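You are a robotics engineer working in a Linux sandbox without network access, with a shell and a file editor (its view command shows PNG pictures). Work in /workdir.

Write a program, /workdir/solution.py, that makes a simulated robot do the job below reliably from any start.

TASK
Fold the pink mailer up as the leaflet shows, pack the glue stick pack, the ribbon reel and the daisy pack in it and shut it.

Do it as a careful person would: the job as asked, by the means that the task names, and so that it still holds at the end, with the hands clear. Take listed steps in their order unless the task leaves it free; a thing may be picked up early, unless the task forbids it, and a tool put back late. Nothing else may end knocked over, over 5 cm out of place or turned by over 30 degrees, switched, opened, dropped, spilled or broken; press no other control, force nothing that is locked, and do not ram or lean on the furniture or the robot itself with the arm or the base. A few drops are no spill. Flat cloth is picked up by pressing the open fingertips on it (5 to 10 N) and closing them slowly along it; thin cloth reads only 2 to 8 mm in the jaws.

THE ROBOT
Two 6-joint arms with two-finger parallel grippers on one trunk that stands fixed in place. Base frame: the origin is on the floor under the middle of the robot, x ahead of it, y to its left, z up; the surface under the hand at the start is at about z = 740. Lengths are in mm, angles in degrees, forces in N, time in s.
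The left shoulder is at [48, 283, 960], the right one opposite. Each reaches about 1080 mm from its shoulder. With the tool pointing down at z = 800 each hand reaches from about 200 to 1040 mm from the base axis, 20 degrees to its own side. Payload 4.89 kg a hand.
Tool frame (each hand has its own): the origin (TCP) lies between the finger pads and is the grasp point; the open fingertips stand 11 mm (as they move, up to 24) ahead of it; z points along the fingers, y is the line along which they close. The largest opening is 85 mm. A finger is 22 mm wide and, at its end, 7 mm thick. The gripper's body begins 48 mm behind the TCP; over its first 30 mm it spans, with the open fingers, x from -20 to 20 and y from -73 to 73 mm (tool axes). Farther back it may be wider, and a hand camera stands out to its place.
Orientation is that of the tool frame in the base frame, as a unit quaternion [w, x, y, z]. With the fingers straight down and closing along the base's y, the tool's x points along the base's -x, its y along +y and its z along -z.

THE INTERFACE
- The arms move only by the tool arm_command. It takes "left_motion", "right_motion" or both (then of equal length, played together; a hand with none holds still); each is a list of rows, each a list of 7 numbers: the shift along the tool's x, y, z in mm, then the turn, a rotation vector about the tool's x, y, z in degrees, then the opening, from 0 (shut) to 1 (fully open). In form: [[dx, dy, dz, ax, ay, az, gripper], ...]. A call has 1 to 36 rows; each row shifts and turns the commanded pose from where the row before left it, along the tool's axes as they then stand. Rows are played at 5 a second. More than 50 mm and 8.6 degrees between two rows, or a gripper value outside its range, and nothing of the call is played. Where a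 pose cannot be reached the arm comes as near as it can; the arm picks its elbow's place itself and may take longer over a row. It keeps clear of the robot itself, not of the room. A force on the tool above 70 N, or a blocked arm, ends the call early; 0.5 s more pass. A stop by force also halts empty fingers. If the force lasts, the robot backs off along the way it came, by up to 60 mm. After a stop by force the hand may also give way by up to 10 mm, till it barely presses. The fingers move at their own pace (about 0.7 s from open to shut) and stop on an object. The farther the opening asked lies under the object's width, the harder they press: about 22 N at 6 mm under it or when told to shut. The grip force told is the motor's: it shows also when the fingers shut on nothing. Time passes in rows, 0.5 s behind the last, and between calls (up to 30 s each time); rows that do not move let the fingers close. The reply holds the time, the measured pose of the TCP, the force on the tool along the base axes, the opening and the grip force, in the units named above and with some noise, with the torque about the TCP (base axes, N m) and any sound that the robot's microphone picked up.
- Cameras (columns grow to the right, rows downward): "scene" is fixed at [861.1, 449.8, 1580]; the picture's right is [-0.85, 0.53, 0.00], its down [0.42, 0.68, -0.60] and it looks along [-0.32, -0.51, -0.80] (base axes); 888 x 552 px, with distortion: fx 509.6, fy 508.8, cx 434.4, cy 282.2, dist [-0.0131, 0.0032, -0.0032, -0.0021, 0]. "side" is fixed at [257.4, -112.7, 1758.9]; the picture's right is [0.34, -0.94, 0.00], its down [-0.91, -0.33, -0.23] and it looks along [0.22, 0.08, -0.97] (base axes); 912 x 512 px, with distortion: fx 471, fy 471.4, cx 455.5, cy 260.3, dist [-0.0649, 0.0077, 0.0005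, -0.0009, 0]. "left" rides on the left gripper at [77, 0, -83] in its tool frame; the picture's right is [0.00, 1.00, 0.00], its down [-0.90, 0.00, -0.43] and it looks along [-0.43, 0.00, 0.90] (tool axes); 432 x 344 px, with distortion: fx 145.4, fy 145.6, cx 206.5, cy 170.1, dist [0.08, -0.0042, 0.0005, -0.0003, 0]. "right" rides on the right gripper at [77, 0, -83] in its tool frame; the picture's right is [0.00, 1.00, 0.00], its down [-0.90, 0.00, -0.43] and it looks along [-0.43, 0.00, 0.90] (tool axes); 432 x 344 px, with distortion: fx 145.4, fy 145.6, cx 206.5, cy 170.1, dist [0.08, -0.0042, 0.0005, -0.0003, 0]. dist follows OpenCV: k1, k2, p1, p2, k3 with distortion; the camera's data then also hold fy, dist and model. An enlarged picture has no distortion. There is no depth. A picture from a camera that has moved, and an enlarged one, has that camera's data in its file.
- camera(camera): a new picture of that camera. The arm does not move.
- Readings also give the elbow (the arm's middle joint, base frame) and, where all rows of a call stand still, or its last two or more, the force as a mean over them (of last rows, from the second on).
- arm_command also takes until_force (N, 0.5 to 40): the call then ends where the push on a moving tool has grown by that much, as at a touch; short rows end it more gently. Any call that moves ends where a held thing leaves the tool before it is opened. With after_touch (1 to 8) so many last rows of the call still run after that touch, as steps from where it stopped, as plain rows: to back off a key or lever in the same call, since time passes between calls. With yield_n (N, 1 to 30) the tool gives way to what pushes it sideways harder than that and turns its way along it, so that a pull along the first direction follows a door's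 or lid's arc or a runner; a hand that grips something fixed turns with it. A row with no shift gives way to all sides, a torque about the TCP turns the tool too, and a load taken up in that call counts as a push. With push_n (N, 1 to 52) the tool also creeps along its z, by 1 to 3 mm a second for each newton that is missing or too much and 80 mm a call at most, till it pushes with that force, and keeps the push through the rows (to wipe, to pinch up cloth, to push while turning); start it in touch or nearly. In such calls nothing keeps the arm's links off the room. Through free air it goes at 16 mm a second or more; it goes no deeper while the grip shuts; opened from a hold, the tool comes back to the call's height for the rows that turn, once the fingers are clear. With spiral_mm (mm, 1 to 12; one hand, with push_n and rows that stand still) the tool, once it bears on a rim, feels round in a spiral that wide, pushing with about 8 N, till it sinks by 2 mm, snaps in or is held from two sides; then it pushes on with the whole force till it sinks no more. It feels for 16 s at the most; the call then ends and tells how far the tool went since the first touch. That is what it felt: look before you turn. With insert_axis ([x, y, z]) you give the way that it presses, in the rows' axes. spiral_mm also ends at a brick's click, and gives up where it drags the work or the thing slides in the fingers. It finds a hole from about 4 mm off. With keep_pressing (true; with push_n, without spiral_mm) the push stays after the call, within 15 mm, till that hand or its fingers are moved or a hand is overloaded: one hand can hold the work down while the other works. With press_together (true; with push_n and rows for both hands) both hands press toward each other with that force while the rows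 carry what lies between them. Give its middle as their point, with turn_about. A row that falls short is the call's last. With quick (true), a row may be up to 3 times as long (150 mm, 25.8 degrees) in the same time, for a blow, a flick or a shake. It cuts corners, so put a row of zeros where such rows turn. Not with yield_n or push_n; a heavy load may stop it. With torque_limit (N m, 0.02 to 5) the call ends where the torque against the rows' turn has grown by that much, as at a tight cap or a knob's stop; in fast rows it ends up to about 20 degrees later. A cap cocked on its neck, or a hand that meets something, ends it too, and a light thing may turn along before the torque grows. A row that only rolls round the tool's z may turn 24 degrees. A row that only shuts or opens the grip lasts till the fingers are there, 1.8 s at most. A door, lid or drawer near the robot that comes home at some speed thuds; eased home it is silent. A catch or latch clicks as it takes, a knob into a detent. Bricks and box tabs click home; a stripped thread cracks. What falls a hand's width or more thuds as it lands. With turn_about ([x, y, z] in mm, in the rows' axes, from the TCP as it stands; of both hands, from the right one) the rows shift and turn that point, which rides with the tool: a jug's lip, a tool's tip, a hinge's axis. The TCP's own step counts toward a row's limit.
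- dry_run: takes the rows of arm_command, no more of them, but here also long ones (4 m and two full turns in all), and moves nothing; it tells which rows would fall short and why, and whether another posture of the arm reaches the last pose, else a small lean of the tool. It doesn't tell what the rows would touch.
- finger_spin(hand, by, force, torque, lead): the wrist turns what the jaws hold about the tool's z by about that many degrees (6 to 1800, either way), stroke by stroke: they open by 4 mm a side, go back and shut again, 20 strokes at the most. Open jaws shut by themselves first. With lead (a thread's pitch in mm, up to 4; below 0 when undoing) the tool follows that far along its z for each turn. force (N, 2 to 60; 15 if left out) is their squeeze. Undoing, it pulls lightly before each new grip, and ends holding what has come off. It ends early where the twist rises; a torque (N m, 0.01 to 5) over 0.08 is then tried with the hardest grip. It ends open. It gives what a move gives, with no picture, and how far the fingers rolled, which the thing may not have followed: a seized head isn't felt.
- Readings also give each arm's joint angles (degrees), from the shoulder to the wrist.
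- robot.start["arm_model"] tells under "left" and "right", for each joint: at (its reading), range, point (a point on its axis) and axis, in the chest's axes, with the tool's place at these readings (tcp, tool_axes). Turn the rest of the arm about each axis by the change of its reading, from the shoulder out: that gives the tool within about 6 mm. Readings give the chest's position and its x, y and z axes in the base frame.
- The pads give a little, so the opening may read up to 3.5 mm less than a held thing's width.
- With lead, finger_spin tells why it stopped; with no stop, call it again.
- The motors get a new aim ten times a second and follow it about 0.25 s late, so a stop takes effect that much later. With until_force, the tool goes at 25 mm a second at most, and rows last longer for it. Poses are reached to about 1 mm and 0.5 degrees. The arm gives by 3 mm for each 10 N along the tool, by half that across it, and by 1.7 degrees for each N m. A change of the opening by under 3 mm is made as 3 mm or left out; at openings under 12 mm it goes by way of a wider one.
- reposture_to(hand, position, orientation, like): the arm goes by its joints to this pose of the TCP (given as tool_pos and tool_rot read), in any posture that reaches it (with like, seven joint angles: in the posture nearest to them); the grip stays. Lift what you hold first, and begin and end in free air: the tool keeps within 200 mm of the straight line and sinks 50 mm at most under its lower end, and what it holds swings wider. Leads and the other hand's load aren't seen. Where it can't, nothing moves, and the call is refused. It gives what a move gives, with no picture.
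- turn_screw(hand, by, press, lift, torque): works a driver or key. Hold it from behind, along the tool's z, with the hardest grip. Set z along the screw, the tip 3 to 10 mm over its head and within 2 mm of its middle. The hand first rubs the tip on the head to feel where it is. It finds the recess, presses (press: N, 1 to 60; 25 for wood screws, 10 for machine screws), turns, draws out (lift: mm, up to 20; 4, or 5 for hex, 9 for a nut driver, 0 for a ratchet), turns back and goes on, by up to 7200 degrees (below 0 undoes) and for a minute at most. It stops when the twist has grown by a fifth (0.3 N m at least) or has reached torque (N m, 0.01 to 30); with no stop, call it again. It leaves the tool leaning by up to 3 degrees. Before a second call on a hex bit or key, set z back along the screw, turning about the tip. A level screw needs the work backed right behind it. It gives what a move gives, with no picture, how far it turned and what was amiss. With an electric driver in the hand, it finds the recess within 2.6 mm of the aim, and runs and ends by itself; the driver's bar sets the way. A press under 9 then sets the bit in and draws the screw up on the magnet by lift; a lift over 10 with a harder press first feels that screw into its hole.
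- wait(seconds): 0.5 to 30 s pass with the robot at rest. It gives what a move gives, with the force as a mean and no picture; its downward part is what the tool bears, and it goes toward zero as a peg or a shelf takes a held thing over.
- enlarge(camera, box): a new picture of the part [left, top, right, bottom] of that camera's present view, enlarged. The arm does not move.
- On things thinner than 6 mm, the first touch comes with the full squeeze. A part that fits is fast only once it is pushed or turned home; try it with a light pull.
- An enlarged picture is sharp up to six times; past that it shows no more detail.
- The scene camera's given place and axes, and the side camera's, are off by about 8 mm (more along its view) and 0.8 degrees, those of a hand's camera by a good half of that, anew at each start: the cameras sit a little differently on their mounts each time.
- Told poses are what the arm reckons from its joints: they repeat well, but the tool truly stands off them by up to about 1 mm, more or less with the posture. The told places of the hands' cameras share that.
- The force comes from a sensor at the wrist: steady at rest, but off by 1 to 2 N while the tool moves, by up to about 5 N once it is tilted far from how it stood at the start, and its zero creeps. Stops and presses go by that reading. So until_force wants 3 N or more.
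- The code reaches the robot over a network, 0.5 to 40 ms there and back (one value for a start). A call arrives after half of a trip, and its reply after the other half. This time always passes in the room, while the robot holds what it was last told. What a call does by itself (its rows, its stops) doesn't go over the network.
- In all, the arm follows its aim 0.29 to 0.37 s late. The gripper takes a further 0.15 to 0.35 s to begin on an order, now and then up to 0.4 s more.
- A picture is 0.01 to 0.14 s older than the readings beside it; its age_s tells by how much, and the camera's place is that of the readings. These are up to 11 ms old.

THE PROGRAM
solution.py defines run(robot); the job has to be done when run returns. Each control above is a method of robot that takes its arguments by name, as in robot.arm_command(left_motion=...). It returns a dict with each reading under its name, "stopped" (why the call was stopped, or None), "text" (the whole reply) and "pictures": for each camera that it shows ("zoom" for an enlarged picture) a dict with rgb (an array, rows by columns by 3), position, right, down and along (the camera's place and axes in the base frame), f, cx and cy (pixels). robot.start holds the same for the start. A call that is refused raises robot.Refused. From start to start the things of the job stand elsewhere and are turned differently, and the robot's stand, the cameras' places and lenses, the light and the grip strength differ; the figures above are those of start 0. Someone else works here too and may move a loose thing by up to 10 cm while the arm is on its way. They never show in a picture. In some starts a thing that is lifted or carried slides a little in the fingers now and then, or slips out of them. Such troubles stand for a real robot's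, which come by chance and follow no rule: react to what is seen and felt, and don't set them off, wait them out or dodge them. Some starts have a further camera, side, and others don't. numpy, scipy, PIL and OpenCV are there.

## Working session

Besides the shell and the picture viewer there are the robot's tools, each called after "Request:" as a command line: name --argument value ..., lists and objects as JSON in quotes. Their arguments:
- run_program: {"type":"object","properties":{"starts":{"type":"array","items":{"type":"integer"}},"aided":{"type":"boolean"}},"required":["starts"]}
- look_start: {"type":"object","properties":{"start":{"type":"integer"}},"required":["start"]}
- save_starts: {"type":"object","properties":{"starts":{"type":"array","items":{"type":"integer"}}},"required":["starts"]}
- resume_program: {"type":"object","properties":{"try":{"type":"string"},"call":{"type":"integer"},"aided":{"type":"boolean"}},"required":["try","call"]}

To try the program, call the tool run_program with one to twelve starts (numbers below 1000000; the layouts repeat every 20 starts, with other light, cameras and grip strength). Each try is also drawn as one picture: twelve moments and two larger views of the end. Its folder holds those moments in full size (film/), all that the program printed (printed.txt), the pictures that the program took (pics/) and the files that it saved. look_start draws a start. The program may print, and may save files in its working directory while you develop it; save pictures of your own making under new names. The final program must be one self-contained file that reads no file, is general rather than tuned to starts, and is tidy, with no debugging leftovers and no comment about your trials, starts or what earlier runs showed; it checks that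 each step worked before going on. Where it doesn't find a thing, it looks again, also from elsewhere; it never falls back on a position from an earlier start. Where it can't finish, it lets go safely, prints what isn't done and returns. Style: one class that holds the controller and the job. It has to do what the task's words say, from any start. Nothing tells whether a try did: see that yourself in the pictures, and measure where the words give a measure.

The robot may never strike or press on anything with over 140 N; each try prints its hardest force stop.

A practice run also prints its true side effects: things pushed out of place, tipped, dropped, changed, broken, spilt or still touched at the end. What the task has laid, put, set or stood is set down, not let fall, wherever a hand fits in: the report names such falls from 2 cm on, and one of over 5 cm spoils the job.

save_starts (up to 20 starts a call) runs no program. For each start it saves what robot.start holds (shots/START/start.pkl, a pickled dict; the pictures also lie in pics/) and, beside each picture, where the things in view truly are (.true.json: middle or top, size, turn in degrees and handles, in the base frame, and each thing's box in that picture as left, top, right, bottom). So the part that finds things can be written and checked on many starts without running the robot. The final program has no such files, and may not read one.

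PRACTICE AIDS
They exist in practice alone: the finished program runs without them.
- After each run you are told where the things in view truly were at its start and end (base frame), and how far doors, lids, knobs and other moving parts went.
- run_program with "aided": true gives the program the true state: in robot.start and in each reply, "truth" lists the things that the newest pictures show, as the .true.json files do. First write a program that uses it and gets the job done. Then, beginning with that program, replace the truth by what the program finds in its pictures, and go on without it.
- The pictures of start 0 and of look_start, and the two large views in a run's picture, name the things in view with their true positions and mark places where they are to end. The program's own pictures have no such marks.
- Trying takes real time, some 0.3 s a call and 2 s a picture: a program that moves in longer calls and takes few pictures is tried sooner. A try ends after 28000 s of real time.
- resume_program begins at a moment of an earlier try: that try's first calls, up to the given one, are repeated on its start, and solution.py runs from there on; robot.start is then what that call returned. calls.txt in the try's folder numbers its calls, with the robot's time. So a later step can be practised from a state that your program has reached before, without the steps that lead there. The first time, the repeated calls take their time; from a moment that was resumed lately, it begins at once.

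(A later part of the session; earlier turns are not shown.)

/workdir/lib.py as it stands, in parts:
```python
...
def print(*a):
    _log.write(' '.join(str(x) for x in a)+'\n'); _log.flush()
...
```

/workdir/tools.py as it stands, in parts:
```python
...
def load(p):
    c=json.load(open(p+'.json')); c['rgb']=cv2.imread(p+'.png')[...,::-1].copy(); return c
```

```bash
cd /workdir && cat lib.py
```

```text
import numpy as np, cv2, json, time
from scipy.spatial.transform import Rotation as Rot
_log=open('log.txt','w')
def print(*a):
    _log.write(' '.join(str(x) for x in a)+'\n'); _log.flush()
def unit(v):
    v=np.asarray(v,float); return v/np.linalg.norm(v)
def rot(axis,deg): return Rot.from_rotvec(unit(axis)*np.radians(deg)).as_matrix()
def frame(z,x):
    z=unit(z); x=np.asarray(x,float); x=unit(x-z*(x@z)); return np.column_stack([x,np.cross(z,x),z])
def proj(cam,P):
    d=np.asarray(P,float)-np.array(cam['position']); x=d@np.array(cam['right']);y=d@np.array(cam['down']);z=d@np.array(cam['along'])
    x=x/z;y=y/z
    if cam.get('dist') is not None:
        k1,k2,p1,p2,k3=cam['dist']; r=x*x+y*y; s=1+k1*r+k2*r*r
        x,y=x*s+2*p1*x*y+p2*(r+2*x*x),y*s+p1*(r+2*y*y)+2*p2*x*y
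    return np.stack([cam['f']*x+cam['cx'],cam.get('fy',cam['f'])*y+cam['cy']],-1)
X,Y,Z=np.eye(3)
def tiplen(g):
    # reach of the fingertips beyond the TCP at opening g
    w=85*g/2
    return 11+ (np.sqrt(57.15**2-(w-5.1)**2)-np.sqrt(57.15**2-(42.5-5.1)**2))*13/13.7
class Dev:
    def __init__(s,robot):
        s.r=robot; s.last=robot.start; s.fake=type(robot).__name__=='Fake'; s.n=0; s.dirty={}; s.cmd={}; s.g={}
        s.cams=dict(robot.start.get('pictures') or {})
        for h in('left','right'):
            s.sync(h); s.g[h]=min(1,max(0,s.last[h+'_width']/85))
        s.o=np.zeros(3); s.B=np.eye(3); s.th={}; s.t0=time.time()
        s.upd(robot.start)
    def upd(s,r):
        for t in r.get('truth') or []: s.th[t['name']]=t
    def meas(s,h):
        q=s.last[h+'_tool_rot']; return np.array(s.last[h+'_tool_pos'],float),Rot.from_quat([q[1],q[2],q[3],q[0]]).as_matrix()
    def sync(s,h): s.cmd[h]=s.meas(h)
    def setbox(s):
        if s.fake and s.n: return
        m=s.th['pink mailer']; c=np.array(m['centre'],float); a=np.radians(m['yaw'])
        s.o=np.array([c[0],c[1],740.]); s.B=rot(Z,np.degrees(a))
    def W(s,p): return s.o+s.B@np.asarray(p,float)
    def L(s,p): return s.B.T@(np.asarray(p,float)-s.o)
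    def wp(s,tip,R,g=0,off=(0,0,0)):
        "waypoint from a fingertip point and orientation in the box frame"
        Rw=s.B@R
        return (s.W(tip)-Rw@(np.array([0,0,tiplen(g)])+off),Rw,g)
    def tip(s,h,off=(0,0,0)):
        p,R=s.meas(h); return s.L(p+R@(np.array([0,0,tiplen(s.last[h+'_width']/85)])+off))
    def F(s,h): return s.B.T@np.array(s.last.get(h+'_mean force') or s.last[h+'_contact_force'])
    def move(s,left=None,right=None,step=40,astep=8,hold=0,retry=3,**kw):
        paths={h:(w if isinstance(w,list) else [w]) for h,w in(('left',left),('right',right)) if w is not None}
        n=max(len(w) for w in paths.values())
        for h in paths: paths[h]=paths[h]+[paths[h][-1]]*(n-len(paths[h]))
        rows={h:[] for h in paths}; cur={h:s.cmd[h] for h in paths}
        for i in range(n):
            k=1
            for h in paths:
                p,R,g=paths[h][i]; p0,R0=cur[h]
                k=max(k,int(np.ceil(np.linalg.norm(p-p0)/step)),int(np.ceil(np.degrees(Rot.from_matrix(R0.T@R).magnitude())/astep)))
            for h in paths:
                p,R,g=paths[h][i]; p0,R0=cur[h]; rv=Rot.from_matrix(R0.T@R).as_rotvec()/k; Rc=R0
                for j in range(k):
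                    rows[h].append([*(Rc.T@(p-p0)/k),*np.degrees(rv),g]); Rc=Rc@Rot.from_rotvec(rv).as_matrix()
                cur[h]=(p,R); s.g[h]=g
        for h in paths: rows[h]+=[[0,0,0,0,0,0,s.g[h]]]*hold
        N=len(next(iter(rows.values())))
        for a in range(0,N,36):
            r=s.r.arm_command(**{h+'_motion':[[float(v) for v in x] for x in rows[h][a:a+36]] for h in rows},**kw)
            s.last=r; s.upd(r); s.n+=1
            extra={k:v for k,v in r.items() if not any(k.endswith(e) for e in('tool_pos','tool_rot','_force','mean force','moment','width','angles','elbow','z of')) and k not in('t','text','pictures','truth','chest position','chest axes','stopped')}
            extra={k:v for k,v in extra.items() if 'as much as was asked' not in str(v) and 'still pressing' not in k and k!='stops so far' and 'hardest press' not in k and 'held thing left' not in str(v)}
            if extra: print('   *',str(extra)[:230])
            if any('out of reach' in k for k in extra): s.snap('fail',rad=400); raise SystemExit
            if r['stopped'] and 'held thing left' in r['stopped'] and retry:
                for h in ('left','right'): s.sync(h)
                print('   (left the tool; again)'); return s.move(**{h:paths[h][-1] for h in paths},step=step,astep=astep,hold=hold,retry=retry-1,**kw)
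            if r['stopped']:
                if 'as much as was asked' not in r['stopped']: print('   stopped:',r['stopped'])
                for h in ('left','right'): s.sync(h)
                return r
        for h in paths: s.cmd[h]=cur[h]
        for h in paths:
            p,R=s.meas(h); f=R.T@s.B@s.F(h)
            if 'push_n' in kw or 'yield_n' in kw: s.cmd[h]=(p-R@(f*[.22,.22,.33]),R); s.dirty[h]=True
            elif s.dirty.get(h) and np.linalg.norm(f)<2.5: s.sync(h); s.dirty[h]=False
            elif np.linalg.norm(f)<2.5 and np.linalg.norm(p-s.cmd[h][0])>1.5:
                print('   resync',h,np.round(s.B.T@(p-s.cmd[h][0]),1)); s.sync(h)
        return r
    def rel(s,h,d,g=None,**kw):
        p,R=s.cmd[h]; return s.move(**{h:(p+s.B@np.asarray(d,float),R,s.g[h] if g is None else g)},**kw)
    def ax(s,h,v): return [float(x) for x in s.cmd[h][1].T@s.B@unit(v)]
    def show(s,tag='',hands='lr',ang=None):
        o=f'[{s.n}] {tag}'
        f=lambda v:','.join(f'{x:.1f}' for x in v)
        for h in('left','right'):
            if h[0] not in hands: continue
            p,R=s.meas(h); e=p-s.cmd[h][0]
            o+=f' | {h[0]} {f(s.tip(h))} F {f(s.F(h))}'+(f' e {f(s.B.T@e)}' if np.linalg.norm(e)>1.2 else '')+(f' w{s.last[h+"_width"]:.1f}' if s.last[h+"_width"]>.2 else '')
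        print(o+' '+s.angs(ang))
    def angs(s,only=None):
        ab=lambda n:''.join(w[0] for w in n[12:].split()).upper()
        m=s.th.get('pink mailer')
        if m is None: return ''
        c=s.L(m['centre']); dy=(m['yaw']-np.degrees(np.arctan2(s.B[1,0],s.B[0,0]))+180)%360-180
        return f"box {c[0]:.0f},{c[1]:.0f},{c[2]:.0f},{dy:.0f}d,{m.get('tilt')} "+' '.join(f"{ab(n)}={t['now']:.0f}" for n,t in sorted(s.th.items()) if 'now' in t and (abs(t['now'])>.6 if only is None else ab(n) in only))
    def angles(s,tag=''):
        ab=lambda n:''.join(w[0] for w in n[12:].split()).upper()
        m=s.th['pink mailer']
        print('    ',tag,'box',np.round(s.L(m['centre']),0),m['yaw'],m.get('tilt'),' '.join(f"{ab(n)}={t['now']:.0f}" for n,t in sorted(s.th.items()) if 'now' in t))
    def snap(s,name,cam='scene',at=(0,30,40),rad=220):
        if cam not in s.cams: s.cams[cam]=s.r.camera(camera=cam)['pictures'][cam]; s.n+=1
        c=s.cams[cam]; P=s.W(at); u,v=proj(c,P); k=rad*c['f']/np.linalg.norm(P-c['position'])
        H,Wd=c['rgb'].shape[:2]
        r=s.r.enlarge(camera=cam,box=[int(max(0,u-k)),int(max(0,v-k*.62)),int(min(Wd,u+k)),int(min(H,v+k*.62))]); s.n+=1
        s.upd(r); s.save(r['pictures']['zoom'],name); return r
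    def pic(s,name,cam):
        r=s.r.camera(camera=cam); s.n+=1; s.upd(r); s.save(r['pictures'][cam],name); return r
    def save(s,p,n):
        cv2.imwrite(n+'.png',cv2.cvtColor(p['rgb'],cv2.COLOR_RGB2BGR))
        json.dump({a:(np.asarray(b).tolist() if not isinstance(b,str) else b) for a,b in p.items() if a!='rgb'},open(n+'.json','w'))
np.set_printoptions(suppress=True,precision=2,linewidth=200)
SIDE={'left':1,'right':-1}
def wrist_frame(h,p,z):
    "tool orientation with the last joint at zero, for a TCP p and a tool axis z"
    s=SIDE[h]; w=(p-242*z)[:2]-[60,420*s]
    a=np.arctan2(w[1],w[0])+s*np.arcsin(134/np.linalg.norm(w))
    n=np.array([-np.sin(a),np.cos(a),0])
    return frame(z,np.cross(n,z))
def roll_of(h,p,R):
    A=wrist_frame(h,p,R[:,2]).T@R
    return np.degrees(np.arctan2(A[1,0],A[0,0]))
def lean(az,deg,cam):
    "tool whose body leans by deg toward the horizontal direction az, camera toward cam"
    az=unit(az); t=np.radians(deg)
    return frame(-Z*np.cos(t)-az*np.sin(t),cam)
def _swing(s,h,a,b):
    (p0,R0),(p1,R1,g)=a,b
    q0,q1=roll_of(h,p0,R0),roll_of(h,p1,R1)
    if abs(q1)>173: print('   ! roll',h,round(q1))
    n=int(max(1,np.ceil(np.linalg.norm(p1-p0)/45),np.ceil((abs(q1-q0)+np.degrees(np.arccos(np.clip(R0[:,2]@R1[:,2],-1,1))))/7.5)))
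    out=[]
    for t in np.arange(1,n+1)/n:
        p=p0+(p1-p0)*t; z=unit(R0[:,2]*(1-t)+R1[:,2]*t)
        out.append((p,wrist_frame(h,p,z)@rot(Z,q0+(q1-q0)*t),g))
    return out
def go(s,left=None,right=None,**kw):
    "free motion through waypoints, rolling the way the wrist allows"
    P={}
    for h,w in(('left',left),('right',right)):
        if w is None: continue
        cur=s.cmd[h]; P[h]=[]
        for x in (w if isinstance(w,list) else [w]):
            P[h]+=_swing(s,h,cur,x); cur=x[:2]
    return s.move(**P,step=49,astep=8.5,**kw)
def up(s,h,z,g=None):
    p,R=s.cmd[h]; return (np.array([p[0],p[1],740.+z]),R,s.g[h] if g is None else g)
def back_off(s,h,d,g=None):
    p,R=s.cmd[h]; return (p-R[:,2]*d,R,s.g[h] if g is None else g)
def press(s,h,n,v=(0,0,-1),rows=5,keep=False):
    kw={'keep_pressing':True} if keep else {}
    return s.rel(h,[0,0,0],hold=rows,push_n=n,insert_axis=s.ax(h,v),**kw)
Dev.go=go; Dev.up=up; Dev.back_off=back_off; Dev.press=press
sin=lambda a:np.sin(np.radians(a)); cos=lambda a:np.cos(np.radians(a))
def against(P,n,R,hy=5.):
    "tip centre such that the shut fingertip just touches the plane through P with outward normal n"
    n=unit(n); return np.asarray(P,float)+n*(11*abs(n@R[:,0])+hy*abs(n@R[:,1]))
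def park(h,g=0): return (np.array([450,410.*SIDE[h],1000]),frame(-Z,-X),g)
```

```bash
cd /workdir && cat steps.py; cat exp.py
```

```text
def find_edge(d,h,v,n):
    p,R=d.meas(h); d.move(**{h:(p+Z*.6,R,0)})
    for k in range(4):
        d.press(h,n,v,rows=6); d.show('edge',h[0])
        if -d.F(h)@v>.7*n or d.fake: return
def need(d,name,lo,hi=999):
    if d.fake: return
    v=[t['now'] for n,t in d.th.items() if ''.join(w[0] for w in n[12:].split()).upper()==name][0]
    if not lo<=v<=hi: print('ABORT',name,v); d.snap('fail',rad=300); raise SystemExit
def turn_path(d,h,o1,yaw1,c,g,da=6,ds=25):
    c=np.array(c,float); p,R=d.cmd[h]; pl=d.L(p); Rl=d.B.T@R
    yaw0=np.degrees(np.arctan2(d.B[1,0],d.B[0,0])); dy=(yaw1-yaw0+180)%360-180
    c0=d.W(c); c1=np.array([*o1,740.])+rot(Z,yaw1)@c; n=int(max(abs(dy)/da,np.linalg.norm(c1-c0)/ds))+1; P=[]
    for t in np.arange(1,n+1)/n:
        B=rot(Z,yaw0+dy*t); P.append((c0+(c1-c0)*t+B@(pl-c),B@Rl,g))
    d.o=np.array([*o1,740.]); d.B=rot(Z,yaw1); return P
def front(d,A,B):
    m=-SIDE[A]; RH=lean(Y,28,Y); R=lean(Y,1,-Y); off=np.array([-11.,0,0]); x=28*m
    d.go(**{A:d.wp([x,-126,70],R,0,off),B:d.wp([0,32,70],RH,1)})
    d.move(**{A:d.wp([x,-125,2],R,0,off),B:d.wp([0,32,8],RH,1)},hold=1)
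    d.press(B,40,(0,-.3,-1),keep=True); d.press(A,3,rows=4); d.show('table')
    find_edge(d,A,Y,17)
    t=d.tip(A,off); y0=t[1]+119.4; z0=t[2]
    def arc(a,dl,sl=0): return d.wp([x,y0-56.5-(62.9-dl)*cos(a),z0+(62.9-dl)*sin(a)-sl],R,0,off)
    d.move(**{A:[arc(a,4.5) for a in(3,7,11,15,20,25,30,35,40,45,50)]},hold=1); d.show('50',A[0])
    d.move(**{A:[d.wp([x,-123,44],R,0,off),d.wp([x,-123,9],R,0,off)]},step=15); d.show('out',A[0]); need(d,'FW',12)
    d.move(**{A:[arc(a,0,15) for a in(22,30,38,46,54)]+[d.wp([x,y,z],R,0,off) for y,z in((-78,40),(-60,42))]},step=10,hold=1); d.show('up',A[0])
    RP=lean(X*m,15,-X*m); x2=55*m
    d.go(**{A:[d.wp([x,-105,42],R,0,off),d.wp([x,-110,75],R,0,off),d.wp([x2+10*m,-85,75],RP,.8)]})
    d.move(**{A:[d.wp([x2,-85,30],RP,.8),d.wp([x2,-70,31],RP,.6),d.wp([x2,-56,32],RP,.45)]},step=15); d.show('pre',A[0])
    d.move(**{A:[d.wp([x2,-56.5+k,32],RP,g) for k,g in((3,.3),(3,.2),(1,.1),(0,0))]},hold=4); d.show('pinch',A[0])
    d.move(**{B:d.wp([0,50,70],RH,1)}); d.go(**{B:park(B,0)})
def carry(d,h,o1,yaw1):
    d.move(**{h:turn_path(d,h,o1,yaw1,(0,60,0),0)},hold=2); d.show('carried',h[0])
def swing(d,h,a,dz=0,p0=None):
    p,R=(p0 or d.cmd[h])[:2]; c=d.W([0,-56.5,1.5]); ax=d.B@-X; n=int(abs(a)/8)+1
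    return [(c+rot(ax,a*t)@(p-c)+Z*dz*t,rot(ax,a*t)@R,0) for t in np.linspace(0,1,n+1)[1:]]
def fw_pose(d,h,a,dz=0,g=0,r=30.5):
    m=-SIDE[h]; Q=rot(X,90-a)
    return d.wp(np.array([55*m,-56.5,1.5+dz])+Q@Z*r,Q@lean(X*m,15,-X*m),g)
def release(d,h,a=50):
    d.move(**{h:fw_pose(d,h,a,0,.3)},hold=2); d.move(**{h:fw_pose(d,h,a,0,.3,90)}); d.show('let go','')
def pinch(d,h,a=50):
    d.go(**{h:[fw_pose(d,h,a,50,.45,95),fw_pose(d,h,a,0,.45,80)]})
    d.move(**{h:fw_pose(d,h,a,0,.45)},step=20); d.move(**{h:fw_pose(d,h,a)},hold=4); d.show('pinch',h[0])
def back1(d,A,B):
    off=np.array([-11.,0,0]); R=lambda t:lean(Y,t,Y)
    at=lambda y,z,t:d.wp([0,y,z],R(t),0,off); pol=lambda e,r,t:at(56.5+r*cos(e),r*sin(e),t)
    d.go(**{B:[at(320,110,60),at(320,45,60)]})
    d.move(**{A:[fw_pose(d,A,90-58*t,90*t) for t in np.linspace(0,1,8)[1:]]},hold=2); d.show('lifted',A[0])
    d.move(**{B:at(256,45,60)})
    d.move(**{A:[fw_pose(d,A,32+8*t,90*(1-t)) for t in np.linspace(0,1,5)[1:]]},step=25); d.show('down',A[0])
    release(d,A,40); RH=lean(-Y,20,-X*-SIDE[A])
    RH=lean(-Y,20,-Y)
    d.go(**{A:[d.wp([0,-50,110],RH,1),d.wp([0,-15,50],RH,1)]}); d.move(**{A:d.wp([0,-12,8],RH,1)},step=15)
    d.press(A,30,(0,.2,-1),keep=True); d.show('hold',A[0])
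    for seg in [[pol(20,203,60),pol(32,202,60)],[pol(44,202,60),pol(56,202,60),pol(68,202,58)],[pol(80,202,55),pol(92,202,55)],[pol(78,202,55),pol(64,202,58),pol(50,202,60),pol(36,202,60)]]:
        d.move(**{B:seg},step=25,astep=6,hold=1); d.show('',B[0]); need(d,'BW',8)
    d.move(**{A:d.wp([0,-35,100],RH,1)})
def back2(d,A,B,skip=0,top=165):
    off=np.array([-11.,0,0]); R=lambda t:lean(Y,t,Y)
    at=lambda y,z,t:d.wp([0,y,z],R(t),0,off); pol=lambda e,r,t:at(56.5+r*cos(e),r*sin(e),t)
    def on(a,r,t):
        n=np.array([0,sin(a),-cos(a)]); return d.wp(against(np.array([0,56.5+r*cos(a),1.5+r*sin(a)])+1.5*n,n,R(t)),R(t),0)
    fw=lambda a:fw_pose(d,A,a)
    if not skip:
        pinch(d,A); d.move(**{A:[fw(a) for a in(58,66,74,82,90)]})
        d.move(**{B:[pol(50,200,60),pol(62,195,60),pol(74,160,58),pol(84,110,54),on(95,55,48)]},step=20,hold=1); d.show('',B[0])
    d.move(**{A:[fw(a) for a in(78,66,54,42,32)],B:[on(a,52,t) for a,t in((99,48),(104,47),(112,45),(124,40),(138,35))]},step=15,hold=1); d.show('over')
    for a in(150,158,top):
        d.move(**{B:on(a,50,24)},hold=3); d.show(a)
    d.last=d.r.wait(seconds=20); d.upd(d.last); d.show('held')
    d.move(**{B:[on(135,52,35),on(120,52,42),on(100,52,48),on(70,55,55),at(130,60,55)]},step=20); d.show('rest','')
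    d.last=d.r.wait(seconds=10); d.upd(d.last); d.show('later','')
    d.move(**{A:[fw(a) for a in(43,55,65,75,83,90)],B:d.back_off(B,60)}); d.show('A up',''); d.go(**{B:park(B,0)}); d.show('back','')
def ear_pose(s,b,e):
    """fingertip that holds an ear at e degrees; s the side, b +1 for the back ear"""
    u=np.array([s*cos(e),-b*sin(e),0]); n=np.array([s*sin(e),b*cos(e),0]); z=27
    if b>0:
        az=np.interp(e,[0,60,90,160],[-35,-5,12,65]); v=np.array([s*cos(az),-sin(az),0]); R=lean(v,np.interp(e,[70,160],[40,25]),v); z=np.interp(e,[0,60,100],[12,16,12])
    else: R=lean([s,np.interp(e,[70,160],[0,.5]),0],15,s*X)
    return against(np.array([95*s,56.5*b,z])+36*u+1.5*n,n,R,8 if b>0 else 10),R
def ears(d,B,hold=2):
    s=-SIDE[B]
    for b in(1,-1):
        p,R=ear_pose(s,b,-45*(b>0)); p=p+Y*b*22
        d.go(**{B:[d.wp(p-R[:,2]*130,R),d.wp(p-R[:,2]*70,R)]})
        d.move(**{B:[d.wp(p+Y*b*8*(b>0),R)]+[d.wp(*ear_pose(s,b,e)) for e in range(-45*(b>0),61,15)]},step=20); d.show('ear',B[0]); need(d,'BW',60,92)
        d.move(**{B:[d.wp(*ear_pose(s,b,e)) for e in range(75,166,15)]},step=20,hold=5*hold); d.show('ear',B[0])
        p,R=ear_pose(s,b,75)
        d.move(**{B:[d.wp(*ear_pose(s,b,e)) for e in range(150,70,-15)]+[d.wp(p-R[:,2]*90,R)]},step=25); d.show('rest','')
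def wall_pose(d,h,tilt=0,z=14,g=0,y=-5,dz=0):
    s=-SIDE[h]; Q=rot(Y,s*tilt); c=np.array([s*100.,0,0])
    return d.wp(c+Q@(np.array([s*95,y,z])-c)+Z*dz,Q@lean(s*X,0,-Y),g)
def side(d,A,B,lift):
    s=-SIDE[B]; R=lambda t:lean(s*X,t,-Y); y=-5
    def at(x,z,t,g,f=1): return d.wp([s*x,y,z],R(t),g,np.array([0,f*s*(42.5*g+3),0]))
    pol=lambda e,r,t,g=0:at(98+r*cos(e),r*sin(e),t,g)
    d.go(**{B:[at(250,110,60,0),at(255,22,60,0)]})
    d.move(**{A:[lift(t) for t in np.linspace(0,1,7)[1:]]},hold=1); d.move(**{B:at(212,22,60,0)}); d.show('under')
    d.move(**{A:[lift(1-t) for t in np.linspace(0,1,7)[1:]]}); d.show('down',A[0])
    G=.5
    for seg in[[pol(20,112,60),pol(32,108,60),pol(45,104,60),pol(55,102,60,G),at(135,92,60,G)],[at(115,48,60,G,-1),at(103,48,60,G,-1)],[at(103,50,40,G,-1),at(103,50,20,G,-1),at(103,48,0,G,-1)],[at(103,z,0,g,-1) for g,z in((.38,40),(.33,30),(.33,20),(.3,14))]]:
        d.move(**{B:seg},step=12,astep=6,hold=1); d.show('',B[0])
    need(d,'LWT' if s<0 else 'RWT',50)
    lock(d,B)
def lock(d,B):
    d.move(**{B:wall_pose(d,B)},hold=4); d.show('shut',B[0])
    for k in range(3):
        d.move(**{B:wall_pose(d,B,dz=6)},hold=2); d.show('up',B[0])
        d.move(**{B:wall_pose(d,B,dz=-12)},hold=3); d.show('down',B[0])
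        if d.last[B+'_width']<10.5: break
    d.move(**{B:wall_pose(d,B,dz=-1)},hold=1); d.show('side','')

HINGE=np.array([0,56.5,64.5])
up_=lambda L:np.array([0,-sin(L),cos(L)])
def flap_pose(d,h,L,T,g=0,r=20):
    s=-SIDE[h]; f=up_(L+T)
    return d.wp(HINGE+35*s*X+109.6*up_(L)+r*f,frame(-f,s*X),g)
def flap(d,A,B):
    W=['L','TF','BW']
    d.go(**{A:[wall_pose(d,A,z=95,g=.4)],B:[flap_pose(d,B,-2,0,.6,85)]})
    d.move(**{A:wall_pose(d,A,z=25,g=.4),B:flap_pose(d,B,-2,0,.6)},step=25)
    d.move(**{A:wall_pose(d,A,z=25),B:flap_pose(d,B,-2,0)},hold=4); d.show('pinch',ang=W)
    d.move(**{B:[flap_pose(d,B,L,T) for L,T in((-10,10),(-20,20),(-30,30),(-40,45),(-50,65),(-55,85),(-55,100),(-55,112))]},step=20,hold=2); d.show('folded',ang=W)
    d.move(**{B:[flap_pose(d,B,L,T) for L,T in((-45,95),(-35,75),(-24,55))]},step=20,hold=1); d.show('back',ang=W)
    d.move(**{B:flap_pose(d,B,-24,55,.4)},hold=3); d.show('open',ang=W)
    d.move(**{B:flap_pose(d,B,-24,55,.4,90),A:wall_pose(d,A,z=25,g=.3)},hold=2); d.move(**{A:wall_pose(d,A,z=95,g=.3)}); d.show('flap',ang=W)
    d.go(left=park('left'),right=park('right'))
def pack(d,h,name,w,hgt,at,jaw,z0,push=None):
    t=d.th[name]; c=d.L(t['centre']); c[2]=0
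    a=t['yaw']-np.degrees(np.arctan2(d.B[1,0],d.B[0,0])); s=-SIDE[h]
    cams=[rot(Z,a+k)@X for k in((0,180) if 'glue' in name else (0,90,180,270))]
    want=-Y if jaw=='x' else s*X
    cam=max(cams,key=lambda v:v@unit(-Y+.5*s*X)); R=frame(-Z,cam); R1=frame(-Z,want); go=(w+24)/85; gc=(w-10)/85
    d.go(**{h:[d.wp(c+Z*130,R,go),d.wp(c+Z*40,R,go)]})
    low=d.wp(c+Z*4,R,w/85); d.move(**{h:low[:2]+(go,)},step=20); d.move(**{h:low[:2]+(gc,)},hold=4); d.show('grip',h[0],[])
    P=lambda z,g:d.wp([*at,z],R1,w/85)[:2]+(g,)
    d.go(**{h:[d.wp(c+Z*110,R,gc),P(110,gc)]}); d.move(**{h:P(z0+12,gc)},step=25); d.move(**{h:P(z0+4,gc)},step=5,hold=1); d.show('set',h[0],['L'])
    d.move(**{h:P(z0+4,(w+6)/85)},hold=3); d.move(**{h:P(110 if push is None else 40,(w+6)/85)},step=25)
    if push is not None:
        Q=lambda x,z:d.wp([x,at[1],z],R1,0)
        d.move(**{h:Q(at[0]+w/2+20,40)},hold=3); d.move(**{h:[Q(at[0]+w/2+20,8),Q(push+w/2+12,8),Q(push+w/2+20,10),Q(push+w/2+20,110)]},step=12)
    d.show('packed','',['L']); print('   ',name,d.L(d.th[name]['centre']))
    d.go(**{h:park(h)})
def wing_pose(d,h,L,a,g=0,back=0):
    s=-SIDE[h]; u=up_(L); w=s*X*cos(a)+up_(L+90)*sin(a); b=u*cos(24)+w*sin(24)
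    return d.wp(HINGE+87*s*X+67*u+37*w+back*b,frame(-b,w),g)
def wings(d):
    W=['L','TF','LLW','RLW']; both=lambda seq,**k:{h:[wing_pose(d,h,*x) for x in seq] for h in SIDE}
    d.go(**both([(-24,0,.6,80)])); d.move(**both([(-24,0,.6)]),step=25); d.show('at',ang=W)
    d.move(**both([(-24,0)]),hold=4); d.show('pinch',ang=W)
    d.move(**both([(-24+a/5,a) for a in range(12,97,12)]),hold=1); d.show('folded',ang=W)
    d.move(**both([(L,96) for L in range(2,27,8)]+[(35,94),(44,91)]),hold=1); d.show('44',ang=W)
def nut_pose(d,h,L,T,r1,r2,back=0):
    s=-SIDE[h]; C=HINGE+109.6*up_(L)
    p1=C-r1*up_(L)+1.5*up_(L-90); p2=C+r2*up_(L+T)+1.5*up_(L+T-90)
    y=unit(p2-p1); z=np.cross(X,y); z=z*np.sign(-z[2])
    return d.wp((p1+p2)/2-back*z,frame(z,s*X),min(1,np.linalg.norm(p2-p1)/85))
def leave(d,h):
    s=-SIDE[h]
    d.move(**{h:wing_pose(d,h,44,90,.17)},hold=3); d.move(**{h:wing_pose(d,h,44,90,.17,55)},step=20)
    d.go(**{h:d.wp([s*170,-90,170],lean(-Y+s*X,35,-Y+s*X),.17)})
def shut(d,A,h):
    W=['L','TF','LLW','RLW']; P=lambda *a:nut_pose(d,h,*a); s=-SIDE[h]
    leave(d,h); d.show('left',ang=W)
    d.go(**{h:[d.wp([s*150,0,230],frame(-Z,s*X),.9),P(44,48,55,30,60),P(44,48,55,30,15)]})
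    d.move(**{h:P(44.5,50,55,30)},step=6,hold=1); d.show('on',ang=W); d.snap('n0',at=(0,0,80),rad=260)
    leave(d,A); d.go(**{A:park(A)}); d.show('alone',h[0],W); d.snap('n1',at=(0,0,80),rad=200)
    for seg in([(52,58,55,32)],[(52,70,57,32),(52,82,60,32)],[(52,95,62,32),(52,110,65,32)],[(60,110,65,32)],[(68,106,65,30)],[(72,80,58,26),(78,45,55,20),(84,25,50,20)]):
        d.move(**{h:[P(*x) for x in seg]},step=8,astep=4,hold=2); d.snap('n%d'%(2 if seg[-1][0]==60 else 3 if seg[-1][0]==68 else 9),at=(0,0,80),rad=200); d.show(seg[-1],h[0],W)
    d.move(**{h:d.back_off(h,50)},hold=2); d.show('off','',W)
    R=frame(-Z,-SIDE[h]*X)
    d.move(**{h:d.wp([0,-35,130],R,0)},hold=2); d.move(**{h:d.wp([0,-35,58],R,0)},step=8,until_force=12); d.show('pressed',h[0],W)
    d.last=d.r.wait(seconds=5); d.move(**{h:d.wp([0,-35,130],R,0)},step=15); d.go(**{h:park(h)}); d.snap('n4',at=(0,0,50),rad=200); d.show('shut','',W)
    d.last=d.r.wait(seconds=15); d.snap('n5',at=(0,0,50),rad=200); d.show('later','',W)
def run(robot):
    d=Dev(robot); d.o=np.array([619,0,740.]); d.B=rot(Z,-90); d.g['right']=0; d.g['left']=0
    wings(d); shut(d,'left','right')
```

```bash
cd /workdir && ls shots/0/pics shots/0 && cat shots/0/pics/000_scene.true.json | head -c 2500; cat mont.py; cat tools.py; cat last.sh mk.sh; ls runs | tail -3; ls runs/$(ls runs | tail -1)
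```

```text
shots/0:
pics
start.pkl

shots/0/pics:
000_left.json
000_left.png
000_left.true.json
000_right.json
000_right.png
000_right.true.json
000_scene.json
000_scene.png
000_scene.true.json
000_side.json
000_side.png
000_side.true.json
{"time_s": 0.0, "things": [{"name": "pink mailer", "centre": [522.0, 48.0, 741.0], "size": [196.0, 113.0, 3.0], "yaw": -111.0, "tilt": 0, "foot_top_z": [740.0, 743.0], "box": [440, 294, 523, 390]}, {"name": "glue stick pack", "centre": [681.0, 317.0, 748.0], "size": [105.0, 46.0, 16.0], "yaw": -34.0, "tilt": 0, "foot_top_z": [740.0, 756.0], "box": [459, 492, 529, 528]}, {"name": "pink mailer inside", "top": [526.0, 47.0, 743.0], "size": [152.0, 86.0], "yaw": -111.0}, {"name": "ribbon reel", "centre": [593.0, -387.0, 749.0], "size": [52.0, 52.0, 18.0], "yaw": 111.0, "tilt": 0, "foot_top_z": [740.0, 758.0], "box": [335, 204, 359, 226]}, {"name": "daisy pack", "centre": [443.0, -308.0, 749.0], "size": [55.0, 55.0, 18.0], "yaw": 139.0, "tilt": 0, "foot_top_z": [740.0, 758.0], "box": [406, 199, 434, 223]}, {"name": "pink mailer left inner wall", "centre": [594.0, 234.0, 741.0], "handles": [[603.0, 255.0, 741.0]], "moves": "turns", "axis": [0.93, -0.36, 0.0], "pivot": [583.0, 205.0, 741.0], "now": 0.0, "shut_open": [90.0, 0.0], "box": [472, 415, 541, 462]}, {"name": "pink mailer left wall top", "centre": [582.0, 202.0, 741.0], "moves": "turns", "axis": [0.93, -0.36, 0.0], "pivot": [581.0, 199.0, 741.0], "now": 0.0, "shut_open": [90.0, 0.0], "box": [471, 412, 532, 427]}, {"name": "pink mailer left outer wall", "centre": [569.0, 169.0, 741.0], "moves": "turns", "axis": [0.93, -0.36, 0.0], "pivot": [558.0, 140.0, 741.0], "now": -0.0, "shut_open": [90.0, 0.0], "box": [461, 379, 533, 424]}, {"name": "pink mailer left front ear", "centre": [485.0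, 191.0, 741.0], "handles": [[495.0, 208.0, 741.0]], "moves": "turns", "axis": [0.93, -0.36, 0.0], "pivot": [474.0, 169.0, 741.0], "now": -0.0, "shut_open": [90.0, 0.0], "box": [524, 372, 557, 403]}, {"name": "pink mailer left back ear", "centre": [646.0, 129.0, 741.0], "handles": [[650.0, 148.0, 741.0]], "moves": "turns", "axis": [0.93, -0.36, 0.0], "pivot": [639.0, 104.0, 741.0], "now": 0.0, "shut_open": [90.0, 0.0], "box": [428, 388, 465, 421]}, {"name": "pink mailer front wall", "centre": [440.0, 80.0, 741.0], "moves": "turns", "axis": [0.36, 0.93, 0.0], "pivot": [469.0, 69.0, 741.0], "now": 0.0, "shut_open": [90.0, 0.0], "box": [496, 293, 555, 378]}, {"name": "pink mailer left lid wing", "centre": [725.0, 88.0, 741.0], "handles": [[744.0, 105.0, 741.0]], "moves": "turns", "axis": [0.93, -0.36, 0.0], "pivot": [715.0, 67.0, 741.0], "now": 0.0, "shut_open": [90.0, 0.0], "box": [369, 391, 424, 428]}, {"name": "pink mailer bacimport sys,cv2,glob,numpy as np
# usage: mont.py [run|-] cols scale names...
run=sys.argv[1]; run=sorted(glob.glob('/workdir/runs/*'))[-1] if run=='-' else sorted(glob.glob(f'/workdir/runs/{run}*'))[-1]
cols=int(sys.argv[2]); sc=float(sys.argv[3]); ims=[]
for n in sys.argv[4:]:
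    for f in sorted(glob.glob(f'{run}/{n}.png')):
        im=cv2.imread(f); W=int(888*sc);H=int(550*sc)
        k=min(W/im.shape[1],H/im.shape[0]); im=cv2.resize(im,None,fx=k,fy=k,interpolation=cv2.INTER_AREA)
        c=np.zeros((H,W,3),'u1'); im=im[:H,:W]; c[:im.shape[0],:im.shape[1]]=im
        cv2.putText(c,f.split('/')[-1][:-4],(4,18),0,.6,(0,255,255),2); ims.append(c)
while len(ims)%cols: ims.append(np.zeros_like(ims[0]))
cv2.imwrite('/workdir/v/m.jpg',np.vstack([np.hstack(ims[i:i+cols]) for i in range(0,len(ims),cols)]),[1,88])
import json,pickle,numpy as np,cv2
def proj(cam,P):
    d=np.asarray(P,float)-np.array(cam['position']); x=d@np.array(cam['right']);y=d@np.array(cam['down']);z=d@np.array(cam['along'])
    x=x/z;y=y/z
    if cam.get('dist') is not None:
        k1,k2,p1,p2,k3=cam['dist']; r=x*x+y*y; s=1+k1*r+k2*r*r
        x,y=x*s+2*p1*x*y+p2*(r+2*x*x),y*s+p1*(r+2*y*y)+2*p2*x*y
    return np.stack([cam['f']*x+cam['cx'],cam.get('fy',cam['f'])*y+cam['cy']],-1),z
def load(p):
    c=json.load(open(p+'.json')); c['rgb']=cv2.imread(p+'.png')[...,::-1].copy(); return c
#!/bin/bash
cat $(ls -d /workdir/runs/* | tail -${1:-1} | head -1)/log.txt
cd /workdir; cat lib.py steps.py ${1:-exp.py} > solution.py; python3 -m py_compile solution.py
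038_start14
039_start14
040_start14
calls.txt
film
film.png
log.txt
n0.json
n0.png
n1.json
n1.png
n2.json
n2.png
n3.json
n3.png
n4.json
n4.png
n5.json
n5.png
n9.json
n9.png
pics
printed.txt
solution.py
```

```bash
cd /workdir && cat arms.py dry.py model.py
```

```text
"""kinematic stand-in for the robot: integrates rows and checks the arms' clearances"""
import numpy as np, pickle
from scipy.spatial.transform import Rotation as Rot
SIDE={'left':1,'right':-1}; Z=np.array([0,0,1.])
def links(h,p,R):
    s=SIDE[h]; z=R[:,2]; Pw=p-242*z; S=np.array([60,420.*s,960]); w=(Pw-S)[:2]
    a=np.arctan2(w[1],w[0])+s*np.arcsin(min(1,134/np.linalg.norm(w)))
    u=np.array([np.cos(a),np.sin(a),0]); n=np.array([-np.sin(a),np.cos(a),0]); o=n*s
    a6=np.cross(z,n); sing=np.linalg.norm(a6); a6/=sing
    W2=Pw-100*a6; W1=W2+127*o; r=(W1-S)@u; hz=W1[2]-960; D=np.hypot(r,hz)
    c=(D*D-425**2-392**2)/(2*425*392); el=np.degrees(np.arccos(np.clip(c,-1,1)))
    up=np.arctan2(hz,r)+np.arccos(np.clip((D*D+425**2-392**2)/(2*425*D),-1,1))
    E=S+425*(np.cos(up)*u+np.sin(up)*Z)
    x0=np.cross(n,z)/sing; roll=np.degrees(np.arctan2(np.cross(x0,R[:,0])@z,x0@R[:,0]))
    C={'base':(S-Z*150,S+Z*10,62),'shoulder':(S,S-o*150,62),'upper':(S-o*138,E-o*138,50),'elbow':(E-o*150,E,58),'fore':(E-7*o,W1,42),
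       'w1':(W1+o*15,W2,42),'w2':(W2-a6*20,Pw,42),'w3':(Pw-z*20,p-z*135,40),'hand':(p-z*135,p-z*80,38),
       'kn':(p-z*70-R[:,1]*55,p-z*70+R[:,1]*55,18),'fing':(p-z*70,p+z*10,14),'cam':(p-z*110+R[:,0]*40,p-z*96+R[:,0]*80,16)}
    return C,dict(elbow=el if c<1 else -(D-817),roll=roll,sing=np.degrees(np.arcsin(min(1,sing))),W1=W1,W2=W2)
T=np.linspace(0,1,12)[:,None]
def seg(a,b):
    P=a[0]+(a[1]-a[0])*T; d=b[1]-b[0]; t=np.clip((P-b[0])@d/(d@d),0,1)
    return np.linalg.norm(P-b[0]-t[:,None]*d,axis=1).min()-a[2]-b[2]
def check(poses,edge=None):
    C={};I={}
    for h in poses: C[h],I[h]=links(h,*poses[h])
    out={}
    out['arms']=min((seg(a,b),i+'/'+j) for i,a in C['left'].items() for j,b in C['right'].items())
    for h in C:
        far=['w1','w2','w3','hand','kn','fing','cam']
        out[h[0]+'self']=min((seg(C[h][i],C[h][j]),i+'/'+j) for i in far for j in('base','shoulder','upper'))
        out[h[0]+'hand']=min((seg(C[h][i],C[h]['fore']),i) for i in('hand','kn','cam','fing'))
        body=[(np.array([60,-420,770.]),np.array([60,420,770.]),75),(np.array([0,0,0.]),np.array([0,0,1800.]),70)]
        out[h[0]+'body']=min((seg(C[h][i],b),i) for i in far+['fore'] for b in body)
        out[h[0]+'table']=min((min(C[h][i][0][2],C[h][i][1][2])-C[h][i][2]-740,i) for i in('w1','w2','w3','fore'))
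        out[h[0]+'elbow']=(min(I[h]['elbow']-2,164-I[h]['elbow']),''); out[h[0]+'roll']=(175-abs(I[h]['roll']),''); out[h[0]+'sing']=(I[h]['sing'],'')
        if edge is not None:
            nrm=np.array([-np.cos(np.radians(36)),0,np.sin(np.radians(36))]); f=np.array([edge+460,0,740.])
            best=(999,'')
            for i,c in C[h].items():
                for P in c[:2]:
                    v=P-f; s=np.clip(v@np.array([nrm[2],0,-nrm[0]]),0,330); q=f+s*np.array([nrm[2],0,-nrm[0]]); q[1]=P[1]
                    best=min(best,(np.linalg.norm(P-q)-c[2],i))
            out[h[0]+'leaf']=best
    out['wall']=min((min(c[0][1],c[1][1])-c[2]+700,i) for i,c in C['right'].items())
    return out
LIM=dict(arms=50,self=40,hand=20,body=75,table=25,elbow=12,roll=2,sing=18,leaf=20,wall=40)
class Fake:
    class Refused(Exception): pass
    def __init__(s,start,edge=None,truth=None):
        s.start=dict(pickle.load(open(f'/workdir/shots/{start}/start.pkl','rb'))); s.pose={}; s.w={}; s.t=0; s.n=0; s.edge=edge; s.worst={}; s.tag=''
        s.start['truth']=truth or []
        for h in SIDE:
            q=s.start[h+'_tool_rot']; s.pose[h]=(np.array(s.start[h+'_tool_pos']),Rot.from_quat([*q[1:],q[0]]).as_matrix()); s.w[h]=85.
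    def reply(s):
        r={'stopped':None,'t':s.t,'text':'','pictures':{'zoom':s.start['pictures']['scene'],'scene':s.start['pictures']['scene']}}
        for h,(p,R) in s.pose.items():
            q=Rot.from_matrix(R).as_quat(); r[h+'_tool_pos']=list(p); r[h+'_tool_rot']=[q[3],*q[:3]]; r[h+'_contact_force']=[0,0,0]; r[h+'_width']=max(s.w[h],3); r[h+'_moment']=[0,0,0]
        return r
    def arm_command(s,left_motion=None,right_motion=None,**kw):
        M={h:m for h,m in(('left',left_motion),('right',right_motion)) if m}; n=len(next(iter(M.values()))); s.n+=1
        assert 1<=n<=36 and all(len(m)==n for m in M.values())
        for i in range(n):
            moved=False
            for h,m in M.items():
                r=np.array(m[i]); p,R=s.pose[h]; k=3 if kw.get('quick') else 1
                assert np.linalg.norm(r[:3])<=50*k and (np.linalg.norm(r[3:6])<=8.6*k or (np.linalg.norm(r[3:5])<1e-6 and abs(r[5])<=24)) and 0<=r[6]<=1,r
                s.pose[h]=(p+R@r[:3],R@Rot.from_rotvec(np.radians(r[3:6])).as_matrix()); s.w[h]=85*r[6]; moved|=bool(np.abs(r[:6]).max()>.3)
            if moved and (i%2 or i==n-1):
                for k,(v,w) in check(s.pose,s.edge).items():
                    lim=LIM.get(k) or LIM[k[1:]]
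                    if v<lim and v<s.worst.get((s.tag,k),(1e9,))[0]: s.worst[s.tag,k]=(v,w,s.n)
        s.t+=.2*n+.5; return s.reply()
    def wait(s,seconds): s.t+=seconds; s.n+=1; return s.reply()
    def camera(s,**k): s.n+=1; return s.reply()
    enlarge=camera
    def report(s): return '; '.join(f'{t}:{k}={v:.0f} {w} #{n}' for (t,k),(v,w,n) in s.worst.items())
import sys,os,json,glob; sys.path.insert(0,'/workdir'); import arms,numpy as np
# usage: dry.py start x y yaw edge [try call]
os.chdir('/tmp'); G={}; exec(open('/workdir/solution.py').read(),G)
st,x,y,yaw,edge=map(float,sys.argv[1:6])
truth=[{'name':'pink mailer','centre':[x,y,741],'yaw':yaw},{'name':'pink mailer front wall','now':50}]
f=arms.Fake(int(st),edge,truth)
for n in('drag','hand_over','front','carry','let_go','back1','back2','ears','side','overfold_front','pinch_front','wings','flap','leave','shut','pack'):
    if n in G:
        def w(fn,n):
            def g(*a,**k): f.tag=n; return fn(*a,**k)
            return g
        G[n]=w(G[n],n)
G['run'](f); print(f.t,f.n,f.report()); print(''.join(l for l in open('/tmp/log.txt') if '!' in l))
"""offline clearance model: gripper parts as boxes, box panels as point clouds"""
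import numpy as np, os, builtins
_d=os.getcwd(); os.chdir('/tmp'); exec(open('/workdir/lib.py').read()); os.chdir(_d); print=builtins.print
def parts(g):
    w=42.5*g; L=tiplen(g); P=[]
    def box(n,c,h,R=np.eye(3)): P.append((n,np.array(c,float),np.array(h,float),R))
    def bar(n,a,b,hx,hw):
        a=np.array([0,*a]);b=np.array([0,*b]); z=unit(b-a); box(n,(a+b)/2,(hx,hw,np.linalg.norm(b-a)/2+hw*.6),frame(z,X))
    kn=np.array([57+11*min(1,g*1.6)**.8,-66-22*g**1.3])
    for s in(1,-1):
        box('pad',(0,s*(w+3.2),L-19),(11,3.2,19)); box('back',(0,s*(w+9),L-24),(9,3,18))
        bar('link',(s*(w+8),L-43),(s*(w+25),L-50),14,5)
        bar('knuckle',(s*(w+25),L-50),(s*kn[0],kn[1]),15,6.5)
        bar('inner',(s*(w+6),L-42),(s*13,-80),19,6)
        bar('driver',(s*kn[0],kn[1]),(s*31,-88),12,7)
    box('palm',(0,0,-80),(19,40,30)); box('base',(0,0,-172),(37,37,71))
    box('block',(-41,0,-101),(12,17,19)); box('cam',(81,0,-96),(13,13,13),rot(Y,-25)); box('stalk',(55,0,-118),(22,4,4),rot(Y,-25))
    return P
def poly_pts(poly,step=3):
    poly=np.array(poly,float); lo,hi=poly.min(0),poly.max(0)
    G=np.stack(np.meshgrid(np.arange(lo[0],hi[0],step),np.arange(lo[1],hi[1],step)),-1).reshape(-1,2)
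    G=G[[cv2.pointPolygonTest(poly.astype('f4'),tuple(map(float,p)),False)>=0 for p in G]]
    E=np.vstack([np.linspace(a,b,int(np.linalg.norm(b-a)/1.5)+2) for a,b in zip(poly,np.roll(poly,-1,0))])
    G=np.vstack([G,E]); return np.column_stack([G,np.full(len(G),1.5)])
rect=lambda x0,x1,y0,y1:[(x0,y0),(x1,y0),(x1,y1),(x0,y1)]
PAN={'base':(None,None,None,rect(-98.3,98.3,-56.5,56.5)),
 'FW':('base',(0,-56.5),-X,rect(-95,95,-119.4,-56.5)),'BW':('base',(0,56.5),X,rect(-95,95,56.5,119.4)),
 'L':('BW',(0,119.4),X,rect(-87,87,119.4,229)),'TF':('L',(0,229),X,[(-82,229),(82,229),(82,270),(77,281),(66,286),(-66,286),(-77,281),(-82,270)])}
for s,n in((1,'R'),(-1,'L')):
    m=lambda P:[(s*x,y) for x,y in P]; ear=[(95,59),(147,59),(147,102),(122,116),(95,117)]
    PAN[n+'FE']=('FW',(95*s,0),-Y*s,m([(x,-y) for x,y in ear])); PAN[n+'BE']=('BW',(95*s,0),-Y*s,m(ear))
    PAN[n+'OW']=('base',(98.3*s,0),-Y*s,m(rect(98.3,161.3,-58,58))); PAN[n+'WT']=(n+'OW',(161.3*s,0),-Y*s,m(rect(161.3,168,-55,55)))
    PAN[n+'IW']=(n+'WT',(168*s,0),-Y*s,m([(168,-53.5),(228.5,-51),(228.5,51),(168,53.5)]))
    PAN[n+'LW']=('L',(87*s,0),-Y*s,m([(87,122),(100,125),(120,141),(133,158),(140,172),(140,204),(87,223)]))
PTS={k:poly_pts(v[3]) for k,v in PAN.items()}
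def place(k,P,A):
    while PAN[k][0]:
        c=np.array([*PAN[k][1],1.5]); P=(P-c)@rot(PAN[k][2],A.get(k,0)).T+c; k=PAN[k][0]
    return P
def cloud(A): return {k:place(k,PTS[k],A) for k in PAN}
def clear(tip,R,g,A,off=(0,0,0),below=8):
    p=np.asarray(tip,float)-R@(np.array([0,0,tiplen(g)])+off); C=cloud(A); out={}
    for n,c,h,Rb in parts(g):
        Rw=R@Rb; cw=p+R@c
        out[n,'table']=min(out.get((n,'table'),1e9),cw[2]-np.abs(Rw[2])@h)
        for k,P in C.items():
            q=np.abs((P-cw)@Rw)-h; d=(np.linalg.norm(np.maximum(q,0),axis=1)+np.minimum(q.max(1),0)).min()-1.5
            out[n,k]=min(out.get((n,k),1e9),d)
    return ' '.join(f'{a}-{b}:{d:.0f}' for (a,b),d in sorted(out.items(),key=lambda t:t[1]) if d<below)
```

View /workdir/start0/pics/000_scene.png

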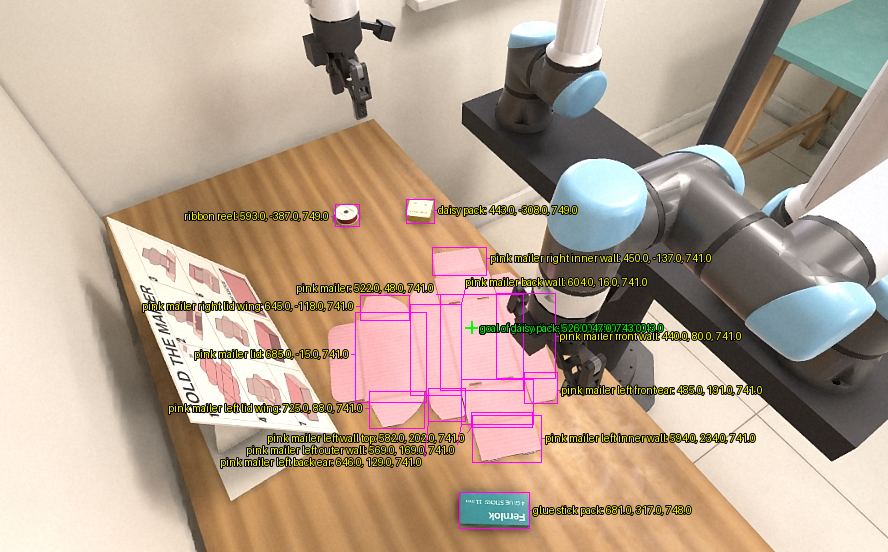

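```bash
cd /workdir && grep -h -i "stopped" runs/0[0-4]*/log.txt | sed 's/[0-9.]\+/N/g' | sort | uniq -c | sort -rn | head; grep -h -o "   \* .*" runs/0[0-4]*/log.txt | sed 's/[0-9.]\+/N/g' | cut -c1-200| sort | uniq -c | sort -rn | head -20; head -5 runs/040_start14/calls.txt; ls runs/040_start14/pics | head; cat runs/040_start14/printed.txt | head; python3 -c "
import pickle; s=pickle.load(open('shots/0/start.pkl','rb')); print(s.keys()); print({k:v for k,v in s['pictures']['left'].items() if k!='rgb'})"
```

```text
      4    stopped: stopped in row N (left hand): the held thing left the tool; the commanded pose is now the measured one
      4    * {'stopped in row N (left hand)': 'the held thing left the tool; the commanded pose is now the measured one'}
      3    stopped: stopped in row N (right hand): the force on the tool passed its limit at N N (the readings are from after the stop); the commanded pose is now the measured one
      3    stopped: stopped in row N (right hand): the arm was blocked (forearm on something outside); the commanded pose is now the measured one
      3    * {'stopped in row N (right hand)': 'the force on the tool passed its limit at N N (the readings are from after the stop); the commanded pose is now the measured one'}
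      2    * {'the right forearm leant on something, up to N N': '', 'stops so far': N, 'stopped in row N (right hand)': 'the arm was blocked (forearm on something outside); the commanded pose is now the measured one'}
      1    stopped: stopped in row N (right hand): the held thing left the tool; the commanded pose is now the measured one
      1    stopped: stopped in row N (left hand): the arm was blocked (forearm on something outside); the commanded pose is now the measured one
      1    * {'the right forearm leant on something, up to N N': '', 'hardest press of base, trunk or arm so far': 'N N', 'stopped in row N (right hand)': 'the arm was blocked (forearm on something outside); the commanded pose is now the me
      1    * {'the right forearm leant on something, up to N N': '', 'hardest press of base, trunk or arm so far': 'N N', 'stopped in row N (left hand)': 'the arm was blocked (forearm on something outside); the commanded pose is now the mea
     34    * {'stops so far': N}
     20    * {'left hand out of reach, approached as far as the arm can': "row N (row N: the arm would meet the robot's body; short by N mm and N degrees)"}
     14    * {'hardest press of base, trunk or arm so far': 'N N'}
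     13    * {'right_still pressing with': N}
      6    * {'left hand out of reach, approached as far as the arm can': 'row N (row N: joint N at its end (N is at the shoulder); short by N mm and N degrees)'}
      4    * {'stopped in row N (left hand)': 'the held thing left the tool; the commanded pose is now the measured one'}
      3    * {'the right forearm leant on something, up to N N': '', 'stops so far': N}
      3    * {'stopped in row N (right hand)': 'the force on the tool passed its limit at N N (the readings are from after the stop); the commanded pose is now the measured one'}
      3    * {'left hand out of reach, approached as far as the arm can': 'row N (row N: the arm would meet the other arm; short by N mm and N degrees)'}
      3    * {'heard': 'click, click'}
      2    * {'the right forearm leant on something, up to N N': '', 'stops so far': N, 'stopped in row N (right hand)': 'the arm was blocked (forearm on something outside); the commanded pose is now the meas
      1    * {'the right forearm leant on something, up to N N': '', 'hardest press of base, trunk or arm so far': 'N N', 'stopped in row N (right hand)': 'the arm was blocked (forearm on something outside); 
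      1    * {'the right forearm leant on something, up to N N': '', 'hardest press of base, trunk or arm so far': 'N N', 'stopped in row N (left hand)': 'the arm was blocked (forearm on something outside); t
      1    * {'the left forearm leant on something, up to N N': '', 'hardest press of base, trunk or arm so far': 'N N'}
      1    * {'stopped in row N (right hand)': 'the held thing left the tool; the commanded pose is now the measured one'}
      1    * {'left hand out of reach, approached as far as the arm can': 'row N (row N: joint N at its end (N is at the shoulder); short by N mm and N degrees)', 'right hand out of reach, approached as far a
1 6.4 s arm_command
2 7.7 s arm_command
3 9.6 s arm_command
4 11.3 s arm_command
5 12.3 s arm_command
187_zoom.json
187_zoom.png
199_scene.json
199_scene.png
200_zoom.json
200_zoom.png
205_zoom.json
205_zoom.png
207_zoom.json
207_zoom.png
dict_keys(['stopped', 'text', 't', 'left_tool_pos', 'left_tool_rot', 'left_contact_force', 'left_moment', 'left_width', 'left_finger_force', 'left_joint angles', 'left_elbow', 'right_tool_pos', 'right_tool_rot', 'right_contact_force', 'right_moment', 'right_width', 'right_finger_force', 'right_joint angles', 'right_elbow', 'chest position', 'chest axes', 'pictures', 'arm_model'])
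{'position': array([ 495.6,  240. , 1084.8]), 'right': array([-0.0013,  1.    ,  0.0015]), 'down': array([9.027e-01, 5.000e-04, 4.304e-01]), 'along': array([ 0.4303,  0.0019, -0.9027]), 'f': 145.4, 'cx': 206.5, 'cy': 170.1, 'fy': 145.6, 'dist': array([ 0.08  , -0.0042,  0.0005, -0.0003,  0.    ]), 'model': 'radial', 'age_s': 0.12}
```

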